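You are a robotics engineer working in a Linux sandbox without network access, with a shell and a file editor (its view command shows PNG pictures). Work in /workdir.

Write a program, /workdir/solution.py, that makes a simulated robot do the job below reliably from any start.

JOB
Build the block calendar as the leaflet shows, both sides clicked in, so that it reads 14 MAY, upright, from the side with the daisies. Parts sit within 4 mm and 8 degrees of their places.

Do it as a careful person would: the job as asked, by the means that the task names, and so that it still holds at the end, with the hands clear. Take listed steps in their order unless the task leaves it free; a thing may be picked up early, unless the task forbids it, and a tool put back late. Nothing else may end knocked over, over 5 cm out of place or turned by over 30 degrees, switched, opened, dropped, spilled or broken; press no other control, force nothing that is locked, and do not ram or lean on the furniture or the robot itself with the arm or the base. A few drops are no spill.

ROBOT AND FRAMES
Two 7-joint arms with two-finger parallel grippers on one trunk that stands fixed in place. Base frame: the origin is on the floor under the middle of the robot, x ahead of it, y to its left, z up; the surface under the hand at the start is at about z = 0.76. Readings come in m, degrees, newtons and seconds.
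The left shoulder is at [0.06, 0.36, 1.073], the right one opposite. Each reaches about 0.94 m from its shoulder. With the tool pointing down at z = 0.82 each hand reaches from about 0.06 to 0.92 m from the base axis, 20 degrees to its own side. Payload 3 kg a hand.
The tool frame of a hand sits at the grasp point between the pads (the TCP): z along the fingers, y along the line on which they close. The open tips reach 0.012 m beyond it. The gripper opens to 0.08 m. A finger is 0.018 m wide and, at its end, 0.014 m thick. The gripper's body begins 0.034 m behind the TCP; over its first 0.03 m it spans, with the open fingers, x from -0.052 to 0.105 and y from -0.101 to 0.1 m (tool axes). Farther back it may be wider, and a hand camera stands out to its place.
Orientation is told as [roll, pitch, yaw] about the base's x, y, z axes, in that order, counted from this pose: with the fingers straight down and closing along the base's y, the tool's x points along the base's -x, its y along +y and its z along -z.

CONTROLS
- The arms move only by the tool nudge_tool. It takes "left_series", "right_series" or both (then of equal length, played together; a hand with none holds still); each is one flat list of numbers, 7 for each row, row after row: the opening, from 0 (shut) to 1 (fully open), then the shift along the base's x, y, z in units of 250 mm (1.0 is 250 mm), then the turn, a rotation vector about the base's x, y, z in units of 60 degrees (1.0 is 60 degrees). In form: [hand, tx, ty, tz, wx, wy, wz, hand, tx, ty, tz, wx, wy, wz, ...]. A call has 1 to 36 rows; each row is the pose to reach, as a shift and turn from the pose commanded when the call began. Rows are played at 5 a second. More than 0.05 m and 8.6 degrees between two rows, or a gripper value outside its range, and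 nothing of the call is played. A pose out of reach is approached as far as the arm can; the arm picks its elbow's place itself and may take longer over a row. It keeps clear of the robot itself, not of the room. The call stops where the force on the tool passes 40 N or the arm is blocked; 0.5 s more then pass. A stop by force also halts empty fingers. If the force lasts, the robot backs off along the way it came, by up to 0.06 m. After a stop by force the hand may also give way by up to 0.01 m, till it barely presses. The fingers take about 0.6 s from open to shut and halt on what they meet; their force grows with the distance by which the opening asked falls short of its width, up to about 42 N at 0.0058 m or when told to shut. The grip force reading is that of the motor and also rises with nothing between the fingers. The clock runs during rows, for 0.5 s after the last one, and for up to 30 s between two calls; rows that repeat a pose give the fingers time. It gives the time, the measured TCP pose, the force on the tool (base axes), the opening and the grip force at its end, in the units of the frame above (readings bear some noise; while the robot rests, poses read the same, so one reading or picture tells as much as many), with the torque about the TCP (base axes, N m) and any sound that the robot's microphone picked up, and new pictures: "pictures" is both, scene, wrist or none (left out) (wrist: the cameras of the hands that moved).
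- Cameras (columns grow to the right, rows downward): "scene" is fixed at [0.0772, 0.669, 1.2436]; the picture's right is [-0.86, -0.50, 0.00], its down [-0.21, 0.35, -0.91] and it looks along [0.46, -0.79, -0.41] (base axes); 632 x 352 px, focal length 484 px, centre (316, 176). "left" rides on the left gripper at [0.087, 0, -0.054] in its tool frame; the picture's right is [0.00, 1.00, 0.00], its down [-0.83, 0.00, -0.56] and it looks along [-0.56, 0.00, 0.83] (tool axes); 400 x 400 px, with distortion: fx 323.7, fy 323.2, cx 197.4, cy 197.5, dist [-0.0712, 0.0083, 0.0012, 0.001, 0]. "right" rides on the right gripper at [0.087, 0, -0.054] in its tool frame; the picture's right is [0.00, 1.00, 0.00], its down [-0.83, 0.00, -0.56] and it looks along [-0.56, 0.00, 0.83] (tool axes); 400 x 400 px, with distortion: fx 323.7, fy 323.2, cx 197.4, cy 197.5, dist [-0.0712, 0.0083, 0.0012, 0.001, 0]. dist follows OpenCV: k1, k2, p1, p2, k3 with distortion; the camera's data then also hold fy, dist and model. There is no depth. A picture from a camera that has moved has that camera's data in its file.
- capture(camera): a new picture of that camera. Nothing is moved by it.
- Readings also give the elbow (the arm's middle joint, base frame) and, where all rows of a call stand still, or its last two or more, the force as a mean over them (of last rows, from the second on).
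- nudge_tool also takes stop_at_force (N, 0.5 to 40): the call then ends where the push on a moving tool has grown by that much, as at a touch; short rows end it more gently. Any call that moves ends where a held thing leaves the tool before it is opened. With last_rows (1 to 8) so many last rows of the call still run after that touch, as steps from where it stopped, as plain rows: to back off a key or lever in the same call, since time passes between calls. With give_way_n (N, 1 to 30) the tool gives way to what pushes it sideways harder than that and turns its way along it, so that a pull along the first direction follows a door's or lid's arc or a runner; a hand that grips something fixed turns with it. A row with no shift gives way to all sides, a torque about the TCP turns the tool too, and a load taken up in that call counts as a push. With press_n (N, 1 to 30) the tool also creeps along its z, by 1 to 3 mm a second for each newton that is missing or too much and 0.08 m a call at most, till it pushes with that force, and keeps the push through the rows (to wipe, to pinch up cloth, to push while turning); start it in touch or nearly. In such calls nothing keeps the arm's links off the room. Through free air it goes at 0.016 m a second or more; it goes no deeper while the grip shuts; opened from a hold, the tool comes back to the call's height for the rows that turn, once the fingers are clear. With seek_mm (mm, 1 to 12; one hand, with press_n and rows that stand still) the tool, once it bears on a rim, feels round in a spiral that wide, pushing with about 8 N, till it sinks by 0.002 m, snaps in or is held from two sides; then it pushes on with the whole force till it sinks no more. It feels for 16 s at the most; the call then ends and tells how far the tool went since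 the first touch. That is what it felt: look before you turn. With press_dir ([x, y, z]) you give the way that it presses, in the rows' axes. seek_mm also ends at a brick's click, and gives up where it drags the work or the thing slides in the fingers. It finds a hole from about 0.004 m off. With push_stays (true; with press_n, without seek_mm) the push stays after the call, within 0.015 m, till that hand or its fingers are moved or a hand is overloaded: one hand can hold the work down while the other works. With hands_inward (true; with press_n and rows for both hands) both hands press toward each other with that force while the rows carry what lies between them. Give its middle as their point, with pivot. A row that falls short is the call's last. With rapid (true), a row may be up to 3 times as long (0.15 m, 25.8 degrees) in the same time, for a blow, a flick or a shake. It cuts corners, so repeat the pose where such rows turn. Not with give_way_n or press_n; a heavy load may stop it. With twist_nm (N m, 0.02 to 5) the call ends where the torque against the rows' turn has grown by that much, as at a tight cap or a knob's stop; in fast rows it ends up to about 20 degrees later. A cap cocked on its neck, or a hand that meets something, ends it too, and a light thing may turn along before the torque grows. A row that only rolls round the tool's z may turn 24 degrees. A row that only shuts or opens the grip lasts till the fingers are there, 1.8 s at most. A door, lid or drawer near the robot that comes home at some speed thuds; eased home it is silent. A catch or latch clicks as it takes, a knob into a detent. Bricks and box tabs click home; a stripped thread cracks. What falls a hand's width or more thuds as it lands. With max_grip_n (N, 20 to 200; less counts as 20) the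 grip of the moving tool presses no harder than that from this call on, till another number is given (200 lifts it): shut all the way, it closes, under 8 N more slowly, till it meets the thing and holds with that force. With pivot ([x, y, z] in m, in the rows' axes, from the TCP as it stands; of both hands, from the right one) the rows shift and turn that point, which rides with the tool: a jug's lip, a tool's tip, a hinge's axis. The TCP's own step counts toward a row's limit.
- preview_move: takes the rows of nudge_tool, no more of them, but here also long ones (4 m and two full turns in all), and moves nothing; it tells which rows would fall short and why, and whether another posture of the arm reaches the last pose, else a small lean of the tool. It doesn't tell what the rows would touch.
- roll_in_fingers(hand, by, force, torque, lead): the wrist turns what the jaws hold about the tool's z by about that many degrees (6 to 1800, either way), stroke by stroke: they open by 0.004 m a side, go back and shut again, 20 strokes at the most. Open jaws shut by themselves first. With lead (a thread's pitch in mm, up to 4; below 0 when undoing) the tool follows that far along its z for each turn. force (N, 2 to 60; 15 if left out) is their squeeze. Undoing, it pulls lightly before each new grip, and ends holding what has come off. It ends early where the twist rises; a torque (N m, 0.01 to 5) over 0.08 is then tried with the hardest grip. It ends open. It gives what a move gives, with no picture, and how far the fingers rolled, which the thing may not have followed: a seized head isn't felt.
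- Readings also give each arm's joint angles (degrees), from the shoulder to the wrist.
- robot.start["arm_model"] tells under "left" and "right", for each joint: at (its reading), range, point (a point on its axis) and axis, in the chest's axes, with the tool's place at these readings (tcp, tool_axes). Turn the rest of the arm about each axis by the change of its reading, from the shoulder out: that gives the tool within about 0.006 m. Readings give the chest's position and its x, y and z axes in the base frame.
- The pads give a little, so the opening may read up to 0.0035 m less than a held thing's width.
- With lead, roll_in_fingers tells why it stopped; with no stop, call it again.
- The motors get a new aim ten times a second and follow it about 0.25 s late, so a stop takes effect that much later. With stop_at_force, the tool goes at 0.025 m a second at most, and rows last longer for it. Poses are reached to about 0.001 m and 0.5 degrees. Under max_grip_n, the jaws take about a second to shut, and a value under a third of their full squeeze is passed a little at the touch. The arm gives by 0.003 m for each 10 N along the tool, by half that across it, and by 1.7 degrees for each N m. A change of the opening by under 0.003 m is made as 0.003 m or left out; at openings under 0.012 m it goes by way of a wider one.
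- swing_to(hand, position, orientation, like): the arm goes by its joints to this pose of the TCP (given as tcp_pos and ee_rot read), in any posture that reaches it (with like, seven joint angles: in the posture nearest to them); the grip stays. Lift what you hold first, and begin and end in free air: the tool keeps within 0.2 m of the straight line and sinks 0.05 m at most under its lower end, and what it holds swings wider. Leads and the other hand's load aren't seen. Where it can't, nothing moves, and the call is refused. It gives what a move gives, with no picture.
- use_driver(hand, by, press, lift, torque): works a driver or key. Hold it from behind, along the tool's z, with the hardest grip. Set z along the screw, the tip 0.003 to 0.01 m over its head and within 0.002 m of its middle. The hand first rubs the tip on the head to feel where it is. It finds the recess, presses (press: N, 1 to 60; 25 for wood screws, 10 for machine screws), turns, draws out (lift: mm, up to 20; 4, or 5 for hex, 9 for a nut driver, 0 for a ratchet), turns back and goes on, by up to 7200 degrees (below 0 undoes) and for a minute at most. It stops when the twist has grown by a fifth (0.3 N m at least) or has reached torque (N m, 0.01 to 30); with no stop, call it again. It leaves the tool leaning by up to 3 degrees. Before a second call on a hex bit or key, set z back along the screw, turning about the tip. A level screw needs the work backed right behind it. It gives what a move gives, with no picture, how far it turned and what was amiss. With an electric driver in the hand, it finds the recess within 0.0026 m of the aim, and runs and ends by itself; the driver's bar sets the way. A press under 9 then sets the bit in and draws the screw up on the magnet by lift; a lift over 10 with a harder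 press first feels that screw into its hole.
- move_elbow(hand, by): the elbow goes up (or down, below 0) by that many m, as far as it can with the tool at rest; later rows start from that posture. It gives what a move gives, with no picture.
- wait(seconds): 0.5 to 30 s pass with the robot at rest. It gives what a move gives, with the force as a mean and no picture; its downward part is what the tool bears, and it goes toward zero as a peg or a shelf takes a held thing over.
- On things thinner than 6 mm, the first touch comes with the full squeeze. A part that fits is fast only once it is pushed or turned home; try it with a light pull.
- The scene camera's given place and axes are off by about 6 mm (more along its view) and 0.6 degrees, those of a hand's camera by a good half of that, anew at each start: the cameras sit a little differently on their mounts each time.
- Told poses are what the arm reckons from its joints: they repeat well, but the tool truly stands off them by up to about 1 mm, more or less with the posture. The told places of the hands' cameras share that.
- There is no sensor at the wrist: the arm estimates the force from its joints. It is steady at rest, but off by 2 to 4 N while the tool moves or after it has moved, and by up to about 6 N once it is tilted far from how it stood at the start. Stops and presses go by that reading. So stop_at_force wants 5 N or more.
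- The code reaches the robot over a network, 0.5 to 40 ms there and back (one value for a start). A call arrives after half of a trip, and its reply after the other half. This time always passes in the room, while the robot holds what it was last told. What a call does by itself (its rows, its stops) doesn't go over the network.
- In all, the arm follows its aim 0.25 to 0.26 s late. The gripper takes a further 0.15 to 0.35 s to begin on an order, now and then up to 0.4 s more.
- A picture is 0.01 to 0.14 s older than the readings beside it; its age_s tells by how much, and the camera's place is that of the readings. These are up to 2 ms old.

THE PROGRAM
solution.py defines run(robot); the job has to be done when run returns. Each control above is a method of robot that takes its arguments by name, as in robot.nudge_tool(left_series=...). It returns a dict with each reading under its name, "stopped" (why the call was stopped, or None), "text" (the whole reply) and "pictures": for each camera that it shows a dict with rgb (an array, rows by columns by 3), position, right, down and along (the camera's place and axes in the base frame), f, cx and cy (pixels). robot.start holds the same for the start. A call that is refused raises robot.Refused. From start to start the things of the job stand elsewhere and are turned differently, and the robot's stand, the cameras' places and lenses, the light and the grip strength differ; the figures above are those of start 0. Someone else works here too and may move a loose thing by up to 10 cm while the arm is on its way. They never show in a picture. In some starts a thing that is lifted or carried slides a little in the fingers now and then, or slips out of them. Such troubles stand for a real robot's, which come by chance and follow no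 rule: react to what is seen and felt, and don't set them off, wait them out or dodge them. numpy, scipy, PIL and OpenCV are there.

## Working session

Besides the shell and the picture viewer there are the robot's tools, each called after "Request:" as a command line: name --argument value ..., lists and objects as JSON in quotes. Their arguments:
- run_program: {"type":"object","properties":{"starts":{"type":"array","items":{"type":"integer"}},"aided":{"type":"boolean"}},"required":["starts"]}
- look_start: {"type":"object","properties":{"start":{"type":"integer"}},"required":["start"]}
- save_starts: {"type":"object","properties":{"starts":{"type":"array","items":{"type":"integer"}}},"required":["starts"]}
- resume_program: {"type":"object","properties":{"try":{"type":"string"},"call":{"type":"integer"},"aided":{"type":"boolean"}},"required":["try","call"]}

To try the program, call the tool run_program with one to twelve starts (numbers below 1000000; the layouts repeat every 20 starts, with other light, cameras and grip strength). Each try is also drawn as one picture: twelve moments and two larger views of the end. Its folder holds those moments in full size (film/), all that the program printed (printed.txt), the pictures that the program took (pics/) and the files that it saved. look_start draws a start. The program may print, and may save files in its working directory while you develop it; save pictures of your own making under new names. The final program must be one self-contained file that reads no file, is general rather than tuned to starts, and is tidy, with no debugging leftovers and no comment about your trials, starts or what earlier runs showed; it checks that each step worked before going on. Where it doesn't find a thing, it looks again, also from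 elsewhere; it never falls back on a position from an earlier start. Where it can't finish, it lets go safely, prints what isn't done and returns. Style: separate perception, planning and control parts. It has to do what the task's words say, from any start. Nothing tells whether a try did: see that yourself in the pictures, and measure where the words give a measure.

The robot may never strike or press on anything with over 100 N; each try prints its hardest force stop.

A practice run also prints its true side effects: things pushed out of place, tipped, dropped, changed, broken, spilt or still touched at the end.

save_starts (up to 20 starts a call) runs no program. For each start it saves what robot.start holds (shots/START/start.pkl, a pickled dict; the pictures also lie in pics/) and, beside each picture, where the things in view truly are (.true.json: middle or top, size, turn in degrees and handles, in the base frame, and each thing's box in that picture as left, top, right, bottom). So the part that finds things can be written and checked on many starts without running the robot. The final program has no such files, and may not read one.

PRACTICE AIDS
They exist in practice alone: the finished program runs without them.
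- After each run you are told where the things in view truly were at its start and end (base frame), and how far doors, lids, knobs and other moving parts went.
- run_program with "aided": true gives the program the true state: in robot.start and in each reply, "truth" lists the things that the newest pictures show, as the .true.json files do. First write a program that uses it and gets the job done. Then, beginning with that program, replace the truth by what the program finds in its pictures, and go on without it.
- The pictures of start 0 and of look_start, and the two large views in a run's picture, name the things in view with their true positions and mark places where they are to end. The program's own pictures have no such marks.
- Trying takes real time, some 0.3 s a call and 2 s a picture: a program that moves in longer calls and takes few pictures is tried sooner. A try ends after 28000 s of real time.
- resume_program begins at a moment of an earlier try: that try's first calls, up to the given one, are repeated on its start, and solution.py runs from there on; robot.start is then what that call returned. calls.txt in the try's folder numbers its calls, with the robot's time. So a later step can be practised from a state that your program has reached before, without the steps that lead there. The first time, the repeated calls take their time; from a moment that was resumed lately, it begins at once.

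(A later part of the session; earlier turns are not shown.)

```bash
    def put(self, hand, target, final):
        cell, scene, part = self.cell, self.scene, hand.load.part
        for attempt in range(4):
            lift = lift_over(part, target, scene.things([part])) * EZ
            cell.move(hand, shifted(target @ inverse(hand.load.pose), lift))
            self.measure_load(hand, final)
            if final:
                target = self.destination(part, target)
            tool = target @ inverse(hand.load.pose)
            if not fits(hand, tool, hand.load.width + SLACK, scene.obstacles([part])):
                raise Setback(f"the hand has no room to set the {part.name} down")
            if distance_and_angle(hand.aim, shifted(tool, lift)) > (6 * MM, 0):
                continue
            if self.lower(hand, tool, lift, final, attempt):
                self.let_go(hand)
                return
            hand.rise(lift[2])
        raise Setback(f"the {part.name} doesn't go down into its place")

    def lower(self, hand, tool, lift, final, attempt):
        """Brings the held part down. Tells whether it arrived."""
        part, clicks = hand.load.part, hand.clicks
        way = [shifted(tool, lift - 3 * MM * EZ), shifted(tool, -0.5 * MM * EZ)]
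        if final and part is PINK_CUBE:
            inward = 2.5 * MM * self.scene.poses[PLINTH][:3, 0]
            way[:1] = [shifted(way[0], inward), shifted(tool, inward + 4 * MM * EZ),
                       shifted(tool, 3 * MM * EZ)]
        hand.feel(*way, stride=3.5 * MM)
        self.check_hold(hand)

        def height():
            return hand.tool[2, 3] - tool[2, 3]

        if 5 * MM < height() < 15 * MM and (part.shape is SIDE or (part is ROOF and attempt)):
            hand.press(10, seek=3)
        if final and part.shape is SIDE:
            for force in (20, 30):
                if height() < 5 * MM and hand.clicks == clicks:
                    hand.press(force)
            if height() < 5 * MM and hand.clicks == clicks:
                hand.feel(shifted(hand.aim, -0.018 * EZ), force=38, stride=1 * MM)
            if hand.clicks > clicks:
                self.clicked.add(part)
            return part in self.clicked
        return height() < 1.5 * MM

    def let_go(self, hand):
        part, scene = hand.load.part, self.scene
        scene.poses[part] = scene.settled(part, hand.tool @ hand.load.pose)
        gap = widest_gap(hand.aim, hand.load.width, scene.obstacles([part]))
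        hand.set_gap(gap or hand.load.width + SLACK)
        hand.load = None
        hand.rise()
        hand.set_gap(WIDEST_GAP)

    def push(self, part):
        """Pushes a bar from in front of the sides back into its place."""
        cell, scene = self.cell, self.scene
        plan = plan_push(part, scene, cell.hands)
        if plan is None:
            raise Setback(f"there is no room to push the {part.name}")
        hand = plan.hand
        cell.move(hand, shifted(push_ends(part, scene, plan.tool)[0], HOVER * EZ))
        if not {part, PLINTH} <= cell.observe([hand.look()], part):
            raise Setback(f"the {part.name} isn't where it was")
        if not self.ready_to_push(part):
            return
        start, end = push_ends(part, scene, plan.tool)
        hand.set_gap(plan.gap)
        touched = hand.feel(shifted(start, 0.75 * HOVER * EZ), start)
        if not touched:
            hand.feel(end, stride=3 * MM)
            scene.poses[part] = part.nearest_variant(scene.place(part), scene.poses[part])
            hand.glide(shifted(hand.aim, -2 * MM * scene.poses[PLINTH][:3, 1]))
        hand.rise()
        hand.set_gap(WIDEST_GAP)
        if touched:
            raise Setback(f"the hand touched something in front of the {part.name}")

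    def inspect(self):
        """Looks the finished calendar over. What doesn't sit is to be done again."""
        return True

    def free_hands(self):
        """Sets down what a hand still holds, or notes that it is gone."""
        scene = self.scene
        for hand in self.cell.hands:
            if hand.load and hand.gap < hand.load.width - 4 * MM:
                scene.forget(hand.load.part)
                hand.load = None
            if hand.load:
                scene.poses[hand.load.part] = hand.aim @ hand.load.pose
                self.put(hand, plan_put_down(hand, scene), False)
            if hand.opening < WIDEST_GAP:
                hand.set_gap(WIDEST_GAP)

    def finish(self):
        """Leaves both hands empty and out of the way."""
        if self.scene is not None:
            self.free_hands()
            for hand in (self.cell.active, self.cell.other(self.cell.active)):
                self.cell.park(hand)


def run(robot):
    builder = Builder(robot)
    try:
        builder.build()
        print("The calendar is built and reads 14 MAY.")
    except Setback as setback:
        print(f"Not finished, as {setback}. Not in place: "
              + ", ".join(part.name for part in builder.missing()) + ".")
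    builder.finish()
EOF
python3 - <<'EOF'
def sub(p,a,b):
    p='/workdir/src/'+p; s=open(p).read(); assert a in s,(p,a); open(p,'w').write(s.replace(a,b))
sub('15_parts.py','''    def move_plinth(self''','''    def forget(self, part):
        self.poses.pop(part, None)
        self.read.discard(part)

    def move_board(self, frame):
        """Notes the board's pose; the sides in its rack go along."""
        for part in (LEFT_SIDE, RIGHT_SIDE):
            self.poses[part] = frame @ inverse(self.board) @ self.poses[part]
        self.board = frame

    def move_plinth(self''')
sub('15_parts.py','''        self.rack = board @ RACK_ON_BOARD
''','')
sub('15_parts.py','''    def on_board(self''','''    @property
    def rack(self):
        return self.board @ RACK_ON_BOARD

    def on_board(self''')
sub('32_plan_route.py','''def effort(''','''def aims_at(hand, target, distance):
    """Tells whether the hand's camera has the point well in its picture, within that distance."""
    x, y, z = apply(inverse(hand.aim @ hand.camera_on_tool), target)
    return 0.6 * distance < z < 1.1 * distance and abs(x) < 0.3 * z and abs(y + 0.1 * z) < 0.3 * z


def effort(''')
sub('34_plan_grasp.py','''def free_spots(''','''def fits(hand, tool, gap, obstacles):
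    """Tells whether the hand can still come to that pose, with less to spare than is planned."""
    return (hand.kinematics.room(tool)[0] > -4 and HAND_BODY.clearance(tool, obstacles)[0] > 1.5 * MM
            and finger_boxes(gap).clearance(tool, obstacles)[0] > 0)


def widest_gap(tool, width, obstacles):
    """An opening with good room round a part that the hand can come down with, or None."""
    way = [shifted(tool, lift * EZ) for lift in np.linspace(0, 0.75 * HOVER, 4)]
    if HAND_BODY.clearance(way, obstacles).min() > 1.5 * MM:
        for extra, margin in ((16, 1.5), (10, 1.5), (7, 1.0), (4, 0.3)):
            gap = min(width + extra * MM, WIDEST_GAP)
            if finger_boxes(gap).clearance(way, obstacles).min() > margin * MM:
                return gap
    return None


def lift_over(part, target, things):
    """How high above the target the part is well clear of everything."""
    lifts = np.arange(24, 100, 2) * MM
    space = part.shape.blocks.clearance([shifted(target, lift * EZ) for lift in lifts], things)
    return lifts[np.argmax((space > 10 * MM) | (lifts == lifts[-1]))]


def plan_put_down(hand, scene):
    """A pose in which the hand can set down what it holds, as it holds it."""
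    part = hand.load.part
    rests = np.array(staging_poses(part, scene, True))
    tools = rests @ inverse(hand.load.pose)
    costs = approach_costs(tools, hand.load.width + SLACK, [hand], scene.obstacles([part]))[:, 0]
    return rests[np.argmin(np.minimum(costs, 100 + 100 * tools[:, 2, 2]) + effort(hand, tools) / 5)]


def free_spots(''')
sub('40_control.py','''    def feel(self''','''    def rise(self, height=HOVER):
        self.glide(shifted(self.aim, height * EZ))

    def feel(self''')
EOF
cat > dev/trace.py <<'EOF'
_run=run
def _f(tw): return ' '.join('%.1f'%v for v in np.r_[tw[:3]*1000,np.degrees(tw[3:])])
def run(robot):
    if not hasattr(robot,'replay'): robot=LogRobot(robot)
    out=open('trace.txt' if not hasattr(robot,'replay') else '/tmp/trace.txt','w')
    def P(*a): print('[%d %.0fs]'%(robot.n,robot.t),*a,file=out,flush=True)
    globals()['TRACE']=P
    import builtins
    def pr(*a):
        P('>>',*a)
        if 'is in its place' not in a[0]: builtins.print('[%d]'%robot.n,*a)
    globals()['print']=pr
    def wrap(owner,name,show):
        old=getattr(owner,name) if not isinstance(owner,dict) else owner[name]
        def new(*a,**k):
            r=old(*a,**k); s=show(r,*a,**k)
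            if s: P(name,s)
            return r
        if isinstance(owner,dict): owner[name]=new
        else: setattr(owner,name,new)
    g=globals(); S=lambda s:'s%.2f c%.2f v%.2f n%.0f'%(s.support,s.colour,s.in_view,s.length)
    wrap(g,'track',lambda r,p,guess,*a: r.in_view>.3 and '%s %s d %s'%(p.name,S(r),_f(twist_between(guess,r.pose))))
    wrap(g,'track_calendar',lambda r,pics,sc: r.in_view>.3 and '%s d %s'%(S(r),_f(twist_between(sc.poses[PLINTH],r.pose))))
    wrap(g,'track_load',lambda r,p,guess,pic,sc:'%s %s d(tool) %s'%(p.name,S(r),_f(twist_between(inverse(pic.tool)@guess,inverse(pic.tool)@r.pose))))
    wrap(g,'search',lambda r,p,*a: r.merit>.3 and '%s %s at %s'%(p.name,S(r),r.pose[:3,3].round(3)))
    wrap(g,'read_marks',lambda r,p,f,*a:'%s lead %.2f turned %.0f'%(p.name,r[1],distance_and_angle(f,r[0])[1]))
    wrap(Mount,'calibrate',lambda r,m,*a:'%s %s'%(r is not None,_f(twist_between(np.eye(4),m.correction))))
    wrap(Builder,'sits',lambda r,b,p:'%s %s off %s'%(p.name,r,_f(b.scene.misplacement(p))))
    wrap(Hand,'feel',lambda r,h,*a,**k:'%s %s err %s F %s %s'%(h.name,r,_f(twist_between(a[-1],h.tool)),h.reply[h.name+'_force'],h.reply.get('heard','')))
    wrap(Hand,'press',lambda r,h,*a,**k:'%s %s z %.4f F %s %s %s'%(a,k,h.tool[2,3],h.reply[h.name+'_force'],h.reply.get('heard',''),(h.reply['stopped'] or '')[:90]))
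    wrap(Hand,'_call',lambda r,h,fr,**k:(not r) and 'press_n' not in k and '%s %s | %s q %s'%(h.name,(h.reply['stopped'] or 'short')[:110],_f(twist_between(fr[-1],h.tool)),h.reply[h.name+'_joint angles']))
    wrap(Hand,'set_gap',lambda r,h,gap: gap==0 and '%s %.1f %.0fN q %s'%(h.name,h.gap*1000,h.reply[h.name+'_grasp_force'],np.round(h.reply[h.name+'_joint angles'])))
    old=Builder.transfer
    def transfer(b,part,options):
        if options:
            t=options[0]; d=lambda T:'%s yaw %.0f tilt %.0f'%(T[:3,3].round(3),np.degrees(tool_yaw(T)),np.degrees(np.arccos(-T[2,2])))
            P('TRANSFER',part.name,t.hand.name,'w%.0f'%(t.width*1000),(t.grasp[:3,3]*1000).round(0),d(b.scene.poses[part]@t.grasp),'->',d(t.target@t.grasp),t.final)
        return old(b,part,options)
    Builder.transfer=transfer
    oldi=Builder.__init__
    def init(b,r): oldi(b,r); g['BUILDER']=b
    Builder.__init__=init
    _run(robot)
EOF
cat > dev/mk.sh <<'EOF'
cd /workdir; python3 dev/build.py dev/logrobot.py dev/trace.py && python3 -m pyflakes solution.py 2>/dev/null | head; python3 -c "import ast;ast.parse(open('/workdir/solution.py').read())"
EOF
sh dev/mk.sh; sed -i 's/T=P.transfers()/T=P.onward()/' dev/plan_all.py; python3 dev/plan_all.py q 12
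```

```text
12 9
   green bar  NO PLAN take inf put 0.5
```

```bash
cd /workdir && wc -l src/*.py dev/* && cat src/00_head.py src/10_geom.py
```

```text
      21 src/00_head.py
     193 src/10_geom.py
     197 src/15_parts.py
     293 src/20_percept.py
      50 src/22_mount.py
      70 src/23_marks.py
      78 src/24_find.py
     119 src/30_plan_arm.py
      67 src/32_plan_route.py
     275 src/34_plan_grasp.py
     118 src/40_control.py
     203 src/50_cell.py
     256 src/60_job.py
     867 dev/a.png
     112 dev/b.png
      15 dev/base.py
      25 dev/base2.py
       7 dev/build.py
      41 dev/colstat.py
     108 dev/fit0.py
    6499 dev/glyphs.pkl
      30 dev/glyphs.py
   21529 dev/leaf.png
      43 dev/lib.py
      32 dev/logrobot.py
    4970 dev/m.png
   11940 dev/m0.png
   12643 dev/m1.png
       1 dev/mk.sh
      14 dev/mont.py
      24 dev/plan_all.py
      18 dev/rect.py
      27 dev/t_collect.py
      22 dev/t_prev.py
      11 dev/tab.py
      14 dev/tab2.py
      43 dev/trace.py
   60975 total
"""Builds the block calendar so that it reads 14 MAY from the side with the daisies.

Geometry    poses, the parts' shapes and their places in the calendar
Perception  finds the parts by colour and fits their edges in the hand cameras' pictures
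Planning    chooses hands, grasps, viewpoints and paths that are in reach and clear
Control     moves the arms, grips and presses
Job         the leaflet's steps in order, each one checked before the next

Lengths are in metres and angles in degrees. A pose is a 4 x 4 matrix in the base frame.
"""
import collections
import functools
import itertools
import types

import cv2
import numpy as np
from scipy.spatial.transform import Rotation

MM = 0.001
EX, EY, EZ = np.eye(3)


# ======================================================================================
# Geometry
# ======================================================================================

def pose(position=(0, 0, 0), rotation=None):
    result = np.eye(4)
    result[:3, 3] = position
    if rotation is not None:
        result[:3, :3] = rotation
    return result


def turn(axis, degrees):
    """The rotation matrix for an angle about a unit axis."""
    return cv2.Rodrigues(np.asarray(axis, float) * np.radians(degrees))[0]


def inverse(frame):
    back = frame[:3, :3].T
    return pose(-back @ frame[:3, 3], back)


def apply(frame, points):
    return np.asarray(points) @ frame[:3, :3].T + frame[:3, 3]


def shifted(frame, shift):
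    return pose(frame[:3, 3] + shift, frame[:3, :3])


def twisted(frame, twist):
    """The frame shifted by twist[:3] and turned about its origin by twist[3:] (radians)."""
    return pose(frame[:3, 3] + twist[:3], cv2.Rodrigues(np.array(twist[3:]))[0] @ frame[:3, :3])


def twist_between(start, end):
    spin = Rotation.from_matrix(end[:3, :3] @ start[:3, :3].T).as_rotvec()
    return np.concatenate([end[:3, 3] - start[:3, 3], spin])


def distance_and_angle(start, end):
    twist = twist_between(start, end)
    return np.linalg.norm(twist[:3]), np.degrees(np.linalg.norm(twist[3:]))


def heading(vector):
    return np.degrees(np.arctan2(vector[1], vector[0]))


def levelled(rotation):
    """The rotation, tilted by the least that sets one of its axes upright."""
    axis = np.argmax(np.abs(rotation[2]))
    up = rotation[:, axis] * np.sign(rotation[2, axis])
    return Rotation.align_vectors([EZ], [up])[0].as_matrix() @ rotation


def unit(vector):
    return vector / np.linalg.norm(vector)


def prism_edges(outline, axis, low, high):
    """The edges of an outline that is drawn out from low to high along an axis."""
    ends = [np.insert(np.array(outline, float), axis, level, axis=1) for level in (low, high)]
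    rims = [(end[i - 1], end[i]) for end in ends for i in range(len(outline))]
    return rims + list(zip(*ends))


def block_edges(block):
    x0, x1, y0, y1, z0, z1 = block
    return prism_edges([(x0, y0), (x1, y0), (x1, y1), (x0, y1)], 2, z0, z1)


def right_angle_turns():
    """The 24 rotations that bring a cube onto itself."""
    return np.round(Rotation.create_group("O").as_matrix())


class Boxes:
    """A set of oriented boxes."""

    FAR = 0.03

    def __init__(self, centres, axes, halves):
        self.centres, self.axes, self.halves = centres, axes, halves

    @classmethod
    def between(cls, spans):
        """Boxes along the axes from their spans (x0, x1, y0, y1, z0, z1) in millimetres."""
        spans = np.array(spans, float).reshape(-1, 3, 2) * MM
        axes = np.tile(np.eye(3), (len(spans), 1, 1))
        return cls(spans.mean(2), axes, np.abs(spans[..., 1] - spans[..., 0]) / 2)

    @classmethod
    def union(cls, sets):
        sets = [cls.between([])] + list(sets)
        return cls(*(np.concatenate([getattr(boxes, field) for boxes in sets])
                     for field in ("centres", "axes", "halves")))

    def moved(self, frame):
        return Boxes(apply(frame, self.centres), frame[:3, :3] @ self.axes, self.halves)

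    def grown(self, margin):
        return Boxes(self.centres, self.axes, self.halves + margin)

    def _local(self, points):
        """Each point in the axes of each box."""
        along = (points @ self.axes.transpose(1, 0, 2).reshape(3, -1)).reshape(len(points), -1, 3)
        return along - np.einsum("ki,kij->kj", self.centres, self.axes)

    def distances(self, points):
        """The distance of each point from each box."""
        return np.linalg.norm(np.maximum(np.abs(self._local(points)) - self.halves, 0), axis=2)

    def hide(self, points, eye):
        """Tells for each point whether a box lies between it and the eye."""
        if not len(points) or not len(self.centres):
            return np.zeros(len(points), bool)
        start = self._local(points)
        way = self._local(eye[None]) - start
        way[np.abs(way) < 1e-9] = 1e-9
        halves = self.halves - 0.05 * MM
        first, second = (-halves - start) / way, (halves - start) / way
        enter, leave = np.minimum(first, second).max(2), np.maximum(first, second).min(2)
        return ((enter < leave) & (leave > 0) & (enter < 1)).any(1)

    def clearance(self, frames, others):
        """The gap to the other boxes (FAR at most, below 0 in overlap) at each of the frames."""
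        frames = np.asarray(frames).reshape(-1, 4, 4)
        gaps = np.full(len(frames), self.FAR)
        if not len(frames) or not len(self.centres) or not len(others.centres):
            return gaps
        centres = self.centres @ frames[:, :3, :3].transpose(0, 2, 1) + frames[:, None, :3, 3]
        apart = others.distances(centres.reshape(-1, 3)).reshape(*centres.shape[:2], -1)
        radii = np.linalg.norm(self.halves, axis=1)[:, None]
        at, own, other = np.nonzero(apart - radii < self.FAR / 2)
        back = (frames[at, :3, :3] @ self.axes[own]).transpose(0, 2, 1)
        relative = back @ others.axes[other]
        offset = back @ (others.centres[other] - centres[at, own])[..., None]
        theirs = relative.transpose(0, 2, 1)
        crossed = np.cross(np.eye(3)[None, :, None], theirs[:, None]).reshape(-1, 9, 3)
        lines = np.concatenate([np.broadcast_to(np.eye(3), theirs.shape), theirs, crossed], 1)
        lengths = np.linalg.norm(lines, axis=2)
        split = (np.abs(lines @ offset) - np.abs(lines) @ self.halves[own][..., None]
                 - np.abs(lines @ relative) @ others.halves[other][..., None])[..., 0]
        split = np.where(lengths > 0.02, split / np.maximum(lengths, 0.02), -1.0)
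        np.minimum.at(gaps, at, split.max(1))
        return gaps


class Shape:
    """A rigid shape, given in millimetres.

    blocks: boxes that make up its outside; the first one is where it is gripped
    edges: what a camera can see of it (the blocks' edges if left out)
    solids: boxes that make it up with its slots left open
    """

    def __init__(self, blocks, edges=None, solids=None):
        if edges is None:
            edges = [edge for block in blocks for edge in block_edges(block)]
        self.blocks = Boxes.between(blocks)
        self.solids = Boxes.between(solids or blocks)
        self.edges = np.array(edges, float) * MM
        self.half = self.blocks.halves[0]
        self.corners = self._lattice((-1, 1), 0.0)
        self.skin = self._lattice((-1, -0.5, 0, 0.5, 1), 2 * MM)
        self.radius = np.linalg.norm(self.corners, axis=1).max()
        self.symmetries = [pose(rotation=rotation) for rotation in right_angle_turns()
                           if self._maps_onto_itself(rotation)]

    def _lattice(self, steps, inset):
        signs = np.array([sign for sign in itertools.product(steps, repeat=3)
                          if np.abs(sign).max() == 1])
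        return np.concatenate([centre + signs * (half - inset) for centre, half
                               in zip(self.blocks.centres, self.blocks.halves)])

    def _maps_onto_itself(self, rotation):
        gaps = np.linalg.norm((self.corners @ rotation.T)[:, None] - self.corners, axis=2)
        return gaps.min(1).max() < 0.1 * MM

    def depth(self, rotation):
        """How far the shape reaches below its origin when it is turned so."""
        return -(self.corners @ rotation[2]).min()

    @property
    def stance(self):
        """A rotation in which the shape lies flat."""
        return turn(EY, 90) if self.half[0] < self.half[2] else np.eye(3)

    def resting(self, rotation, x, y, floor):
        return pose((x, y, floor + self.depth(rotation)), rotation)
```

```bash
cd /workdir && cat src/15_parts.py
```

```text
def slotted_shape(blocks, slots):
    """A shape whose first block has two slots, given as spans, side by side along x."""
    x0, x1, y0, y1, z0, z1 = blocks[0]
    left, right = slots
    solids = [(x0, x1, y0, left[2], z0, z1), (x0, x1, left[3], y1, z0, z1),
              (x0, left[0], y0, y1, z0, z1), (left[1], right[0], y0, y1, z0, z1),
              (right[1], x1, y0, y1, z0, z1)] + blocks[1:]
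    edges = [edge for block in blocks + slots for edge in block_edges(block)]
    return Shape(blocks, edges, solids)


def side_shape():
    """A side with its short tab below and its long, bevelled tab above."""
    half = [(12, -37.6), (12, -27.25), (21, -27.25), (21, 27.25), (12, 27.25), (12, 38.9),
            (10.7, 40.25)]
    outline = half + [(-y, z) for y, z in reversed(half)]
    return Shape([(-4, 4, -21, 21, -27.25, 27.25), (-4, 4, -12, 12, -37.6, 40.25)],
                 prism_edges(outline, 0, -4, 4))


class Part:
    """A thing with a shape and a colour.

    place: where it belongs, in millimetres from the middle of the plinth's top
    marks: what is printed on its faces as (glyph, outward normal, the glyph's up)
    Seen from the daisies, a part in its place has x to the right, y to the back and z up.
    """

    def __init__(self, name, shape, colour, place=(0, 0, 0), marks=()):
        self.name, self.shape, self.colour, self.marks = name, shape, colour, marks
        self.place = pose(np.array(place) * MM)

    def variants(self, frame):
        """All poses that serve as well as this one."""
        return [frame] if self.marks else [frame @ same for same in self.shape.symmetries]

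    def nearest_variant(self, frame, other):
        return min(self.variants(frame), key=lambda option: distance_and_angle(option, other)[1])


def cube_marks(front, right, back, left, top):
    return [(front, -EY, EZ), (right, EX, EZ), (back, EY, EZ), (left, -EX, EZ), (top, EZ, EY)]


SIDE = side_shape()
BAR = Shape([(-38, 38, -6, 6, -6, 6)])
CUBE = Shape([(-19, 19, -19, 19, -19, 19)])
SLAB = slotted_shape([(-58, 58, -25, 25, -5, 5)],
                     [(x - 4.7, x + 4.7, -12.6, 12.6, -5, 5) for x in (-43, 43)])
BASE = slotted_shape([(-58, 58, -38, 38, -16, 0), (-37.5, 37.5, 27.5, 33.8, 0, 12)],
                     [(x - 4.5, x + 4.5, -4.5, 20.5, -10.5, 0) for x in (-43, 43)])

PLINTH = Part("plinth", BASE, "wood")
LEFT_SIDE = Part("left side", SIDE, "cream", (-43, 8, 27.25))
RIGHT_SIDE = Part("right side", SIDE, "cream", (43, 8, 27.25))
GREEN_BAR = Part("green bar", BAR, "green", (0, 21.3, 6))
ORANGE_BAR = Part("orange bar", BAR, "orange", (0, 9.2, 6))
YELLOW_BAR = Part("yellow bar", BAR, "yellow", (0, -2.9, 6),
                  [("MAY", -EY, EZ), ("JUNE", EZ, EY), ("JULY", EY, EZ)])
PINK_CUBE = Part("pink cube", CUBE, "pink", (-19.5, 8.5, 31), cube_marks(*"16720"))
BLUE_CUBE = Part("blue cube", CUBE, "blue", (19.5, 8.5, 31), cube_marks(*"40123"))
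ROOF = Part("roof", SLAB, "wood", (0, 8, 59.5))
BAR_DOORSTEP = pose(np.array([0, -25, 6]) * MM)
STEPS = [RIGHT_SIDE, LEFT_SIDE, GREEN_BAR, ORANGE_BAR, YELLOW_BAR, PINK_CUBE, BLUE_CUBE, ROOF]

# The work board has its origin in the middle of its top, x to the right and y to the back.
# The rack that holds the sides is a part of it, and the leaflet leans behind its back edge.
TABLE_HEIGHT = 0.76
BOARD_SIZE = np.array([620, 260, 6]) * MM
BOARD = Shape([(-310, 310, -130, 130, -6, 0)])
RACK = Shape([(-38, 38, -25, 25, -14, 0)])
RACK_ON_BOARD = pose(np.array([-200, 70, 14]) * MM)
RACK_SEATS = [pose(np.array([x, 0, 27.25]) * MM) for x in (23, -23)]
LEAFLET = Boxes.between([(-211, 211, 0, 60, 0, 298)]).moved(
    pose(np.array([0, 134, -6]) * MM, turn(EX, -26.8)))
GIFT_BOX = Part("gift box", Shape([(-65.5, 65.5, -65.5, 65.5, -97, -26),
                                   (-69.5, 69.5, -69.5, 69.5, -26, 0)]), "purple")

# The hand in the tool's frame: palm, the block opposite the camera, camera, strut and wrist.
TOOL_DOWN = np.diag([-1.0, 1.0, -1.0])
FINGER_REACH = 12 * MM
FINGER_THICKNESS = 14 * MM
WIDEST_GAP = 80 * MM
HAND_BODY = Boxes.between([
    (-20, 20, -101, 101, -44, -34), (-22.5, 22.5, -102, 102, -55, -44),
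    (-24.5, 24.5, -103, 103, -65, -55), (-27, 27, -103, 103, -76, -65),
    (-32, 32, -104, 104, -110, -76), (-52, -29, -16, 16, -80, -44.5),
    (78, 106, -15, 15, -64, -46), (76, 113, -15, 15, -85, -57), (30, 78, -6, 6, -102, -74),
    (-48, 48, -88, 88, -140, -106), (-55, 55, -55, 55, -290, -140)])


def finger_boxes(gap):
    """Both fingers at an opening; the tips' corners are rounded."""
    inner = gap / 2 / MM
    finger = [(6, 0, 14, 8, 12), (9, 0, 14, -7, 10), (10.5, 4, 20, -18, -7),
              (11, 10, 26, -34, -18)]
    return Boxes.between([(-half, half, side * (inner + y0), side * (inner + y1), z0, z1)
                          for side in (-1, 1) for half, y0, y1, z0, z1 in finger])


def hand_boxes(gap):
    return Boxes.union([HAND_BODY, finger_boxes(gap)])


class Scene:
    """What is known about the things on the table."""

    def __init__(self, board):
        self.board = board
        self.poses = {}
        self.built = []
        self.read = set()

    @property
    def floor(self):
        return self.board[2, 3]

    @property
    def rack(self):
        return self.board @ RACK_ON_BOARD

    def on_board(self, points):
        return (np.abs(apply(inverse(self.board), points)[..., :2]) < BOARD_SIZE[:2] / 2).all(-1)

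    def within_reach(self, points, size):
        """Tells whether a thing of that size can lie there: on the board or the table by it."""
        x, y = apply(inverse(self.board), points)[..., :2].T
        return (np.abs(x) < 0.36 + size) & (y > -0.135) & (y < 0.135 + 1.2 * size)

    def settled(self, part, frame):
        """The nearest pose in which the part rests level on what may be under it."""
        rotation = levelled(frame[:3, :3])
        heights = [self.floor - BOARD_SIZE[2] * (not self.on_board(frame[:3, 3]))]
        if PLINTH in self.poses and part is not PLINTH and self.over_plinth(frame[:3, 3]):
            heights = list(self.poses[PLINTH][2, 3] + np.array([0, 12, 54.5]) * MM)
        centres = [height + part.shape.depth(rotation) for height in heights]
        if part.shape is SIDE and abs(rotation[2, 2]) > 0.5:
            centres = [(self.rack @ RACK_SEATS[0])[2, 3], self.place(part)[2, 3]]
            centres = [centres[bool(self.over_plinth(frame[:3, 3]))]]
        return pose((*frame[:2, 3], min(centres, key=lambda z: abs(z - frame[2, 3]))), rotation)

    def over_plinth(self, points):
        return (np.abs(apply(inverse(self.poses[PLINTH]), points)[..., :2]) < BASE.half[:2]).all(-1)

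    def misplacement(self, part):
        """How far the part is off its place: a twist in the calendar's axes."""
        local = inverse(self.poses[PLINTH]) @ self.poses[part]
        return twist_between(part.nearest_variant(part.place, local), local)

    def place(self, part):
        return self.poses[PLINTH] @ part.place

    def set_down(self, part):
        """Where the part is let go: a bar in front of the sides, to be pushed in from there."""
        return self.poses[PLINTH] @ (BAR_DOORSTEP if part.shape is BAR else part.place)

    def forget(self, part):
        self.poses.pop(part, None)
        self.read.discard(part)

    def move_board(self, frame):
        """Notes the board's pose; the sides in its rack go along."""
        for part in (LEFT_SIDE, RIGHT_SIDE):
            self.poses[part] = frame @ inverse(self.board) @ self.poses[part]
        self.board = frame

    def move_plinth(self, frame):
        """Notes the plinth's pose; what is built on it goes along."""
        for part in self.built:
            self.poses[part] = frame @ inverse(self.poses[PLINTH]) @ self.poses[part]
        self.poses[PLINTH] = frame

    def things(self, without=(), field="blocks"):
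        """The rack and the loose things."""
        return Boxes.union([RACK.blocks.moved(self.rack)]
                           + [getattr(part.shape, field).moved(frame)
                              for part, frame in self.poses.items() if part not in without])

    def surroundings(self):
        """The table, the board, the leaflet and room for whatever stands behind the board."""
        zones = [(-900, 900, -145, 900, -60, -6), (-900, -211, 160, 900, -6, 130),
                 (211, 900, 300 if GIFT_BOX in self.poses else 155, 900, -6, 130)]
        fixed = Boxes.union([BOARD.blocks, LEAFLET, Boxes.between(zones)]).moved(self.board)
        if GIFT_BOX not in self.poses:
            return fixed
        bow = Boxes.between([(-50, 50, -50, 50, 0, 28)]).moved(self.poses[GIFT_BOX])
        return Boxes.union([fixed, bow])

    def obstacles(self, without=()):
        return Boxes.union([self.surroundings(), self.things(without)])

    def calendar_before(self, part):
        """The room that the calendar will take up when the part's turn comes."""
        return Boxes.union(other.shape.blocks.moved(self.place(other))
                           for other in STEPS[:STEPS.index(part)])
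```

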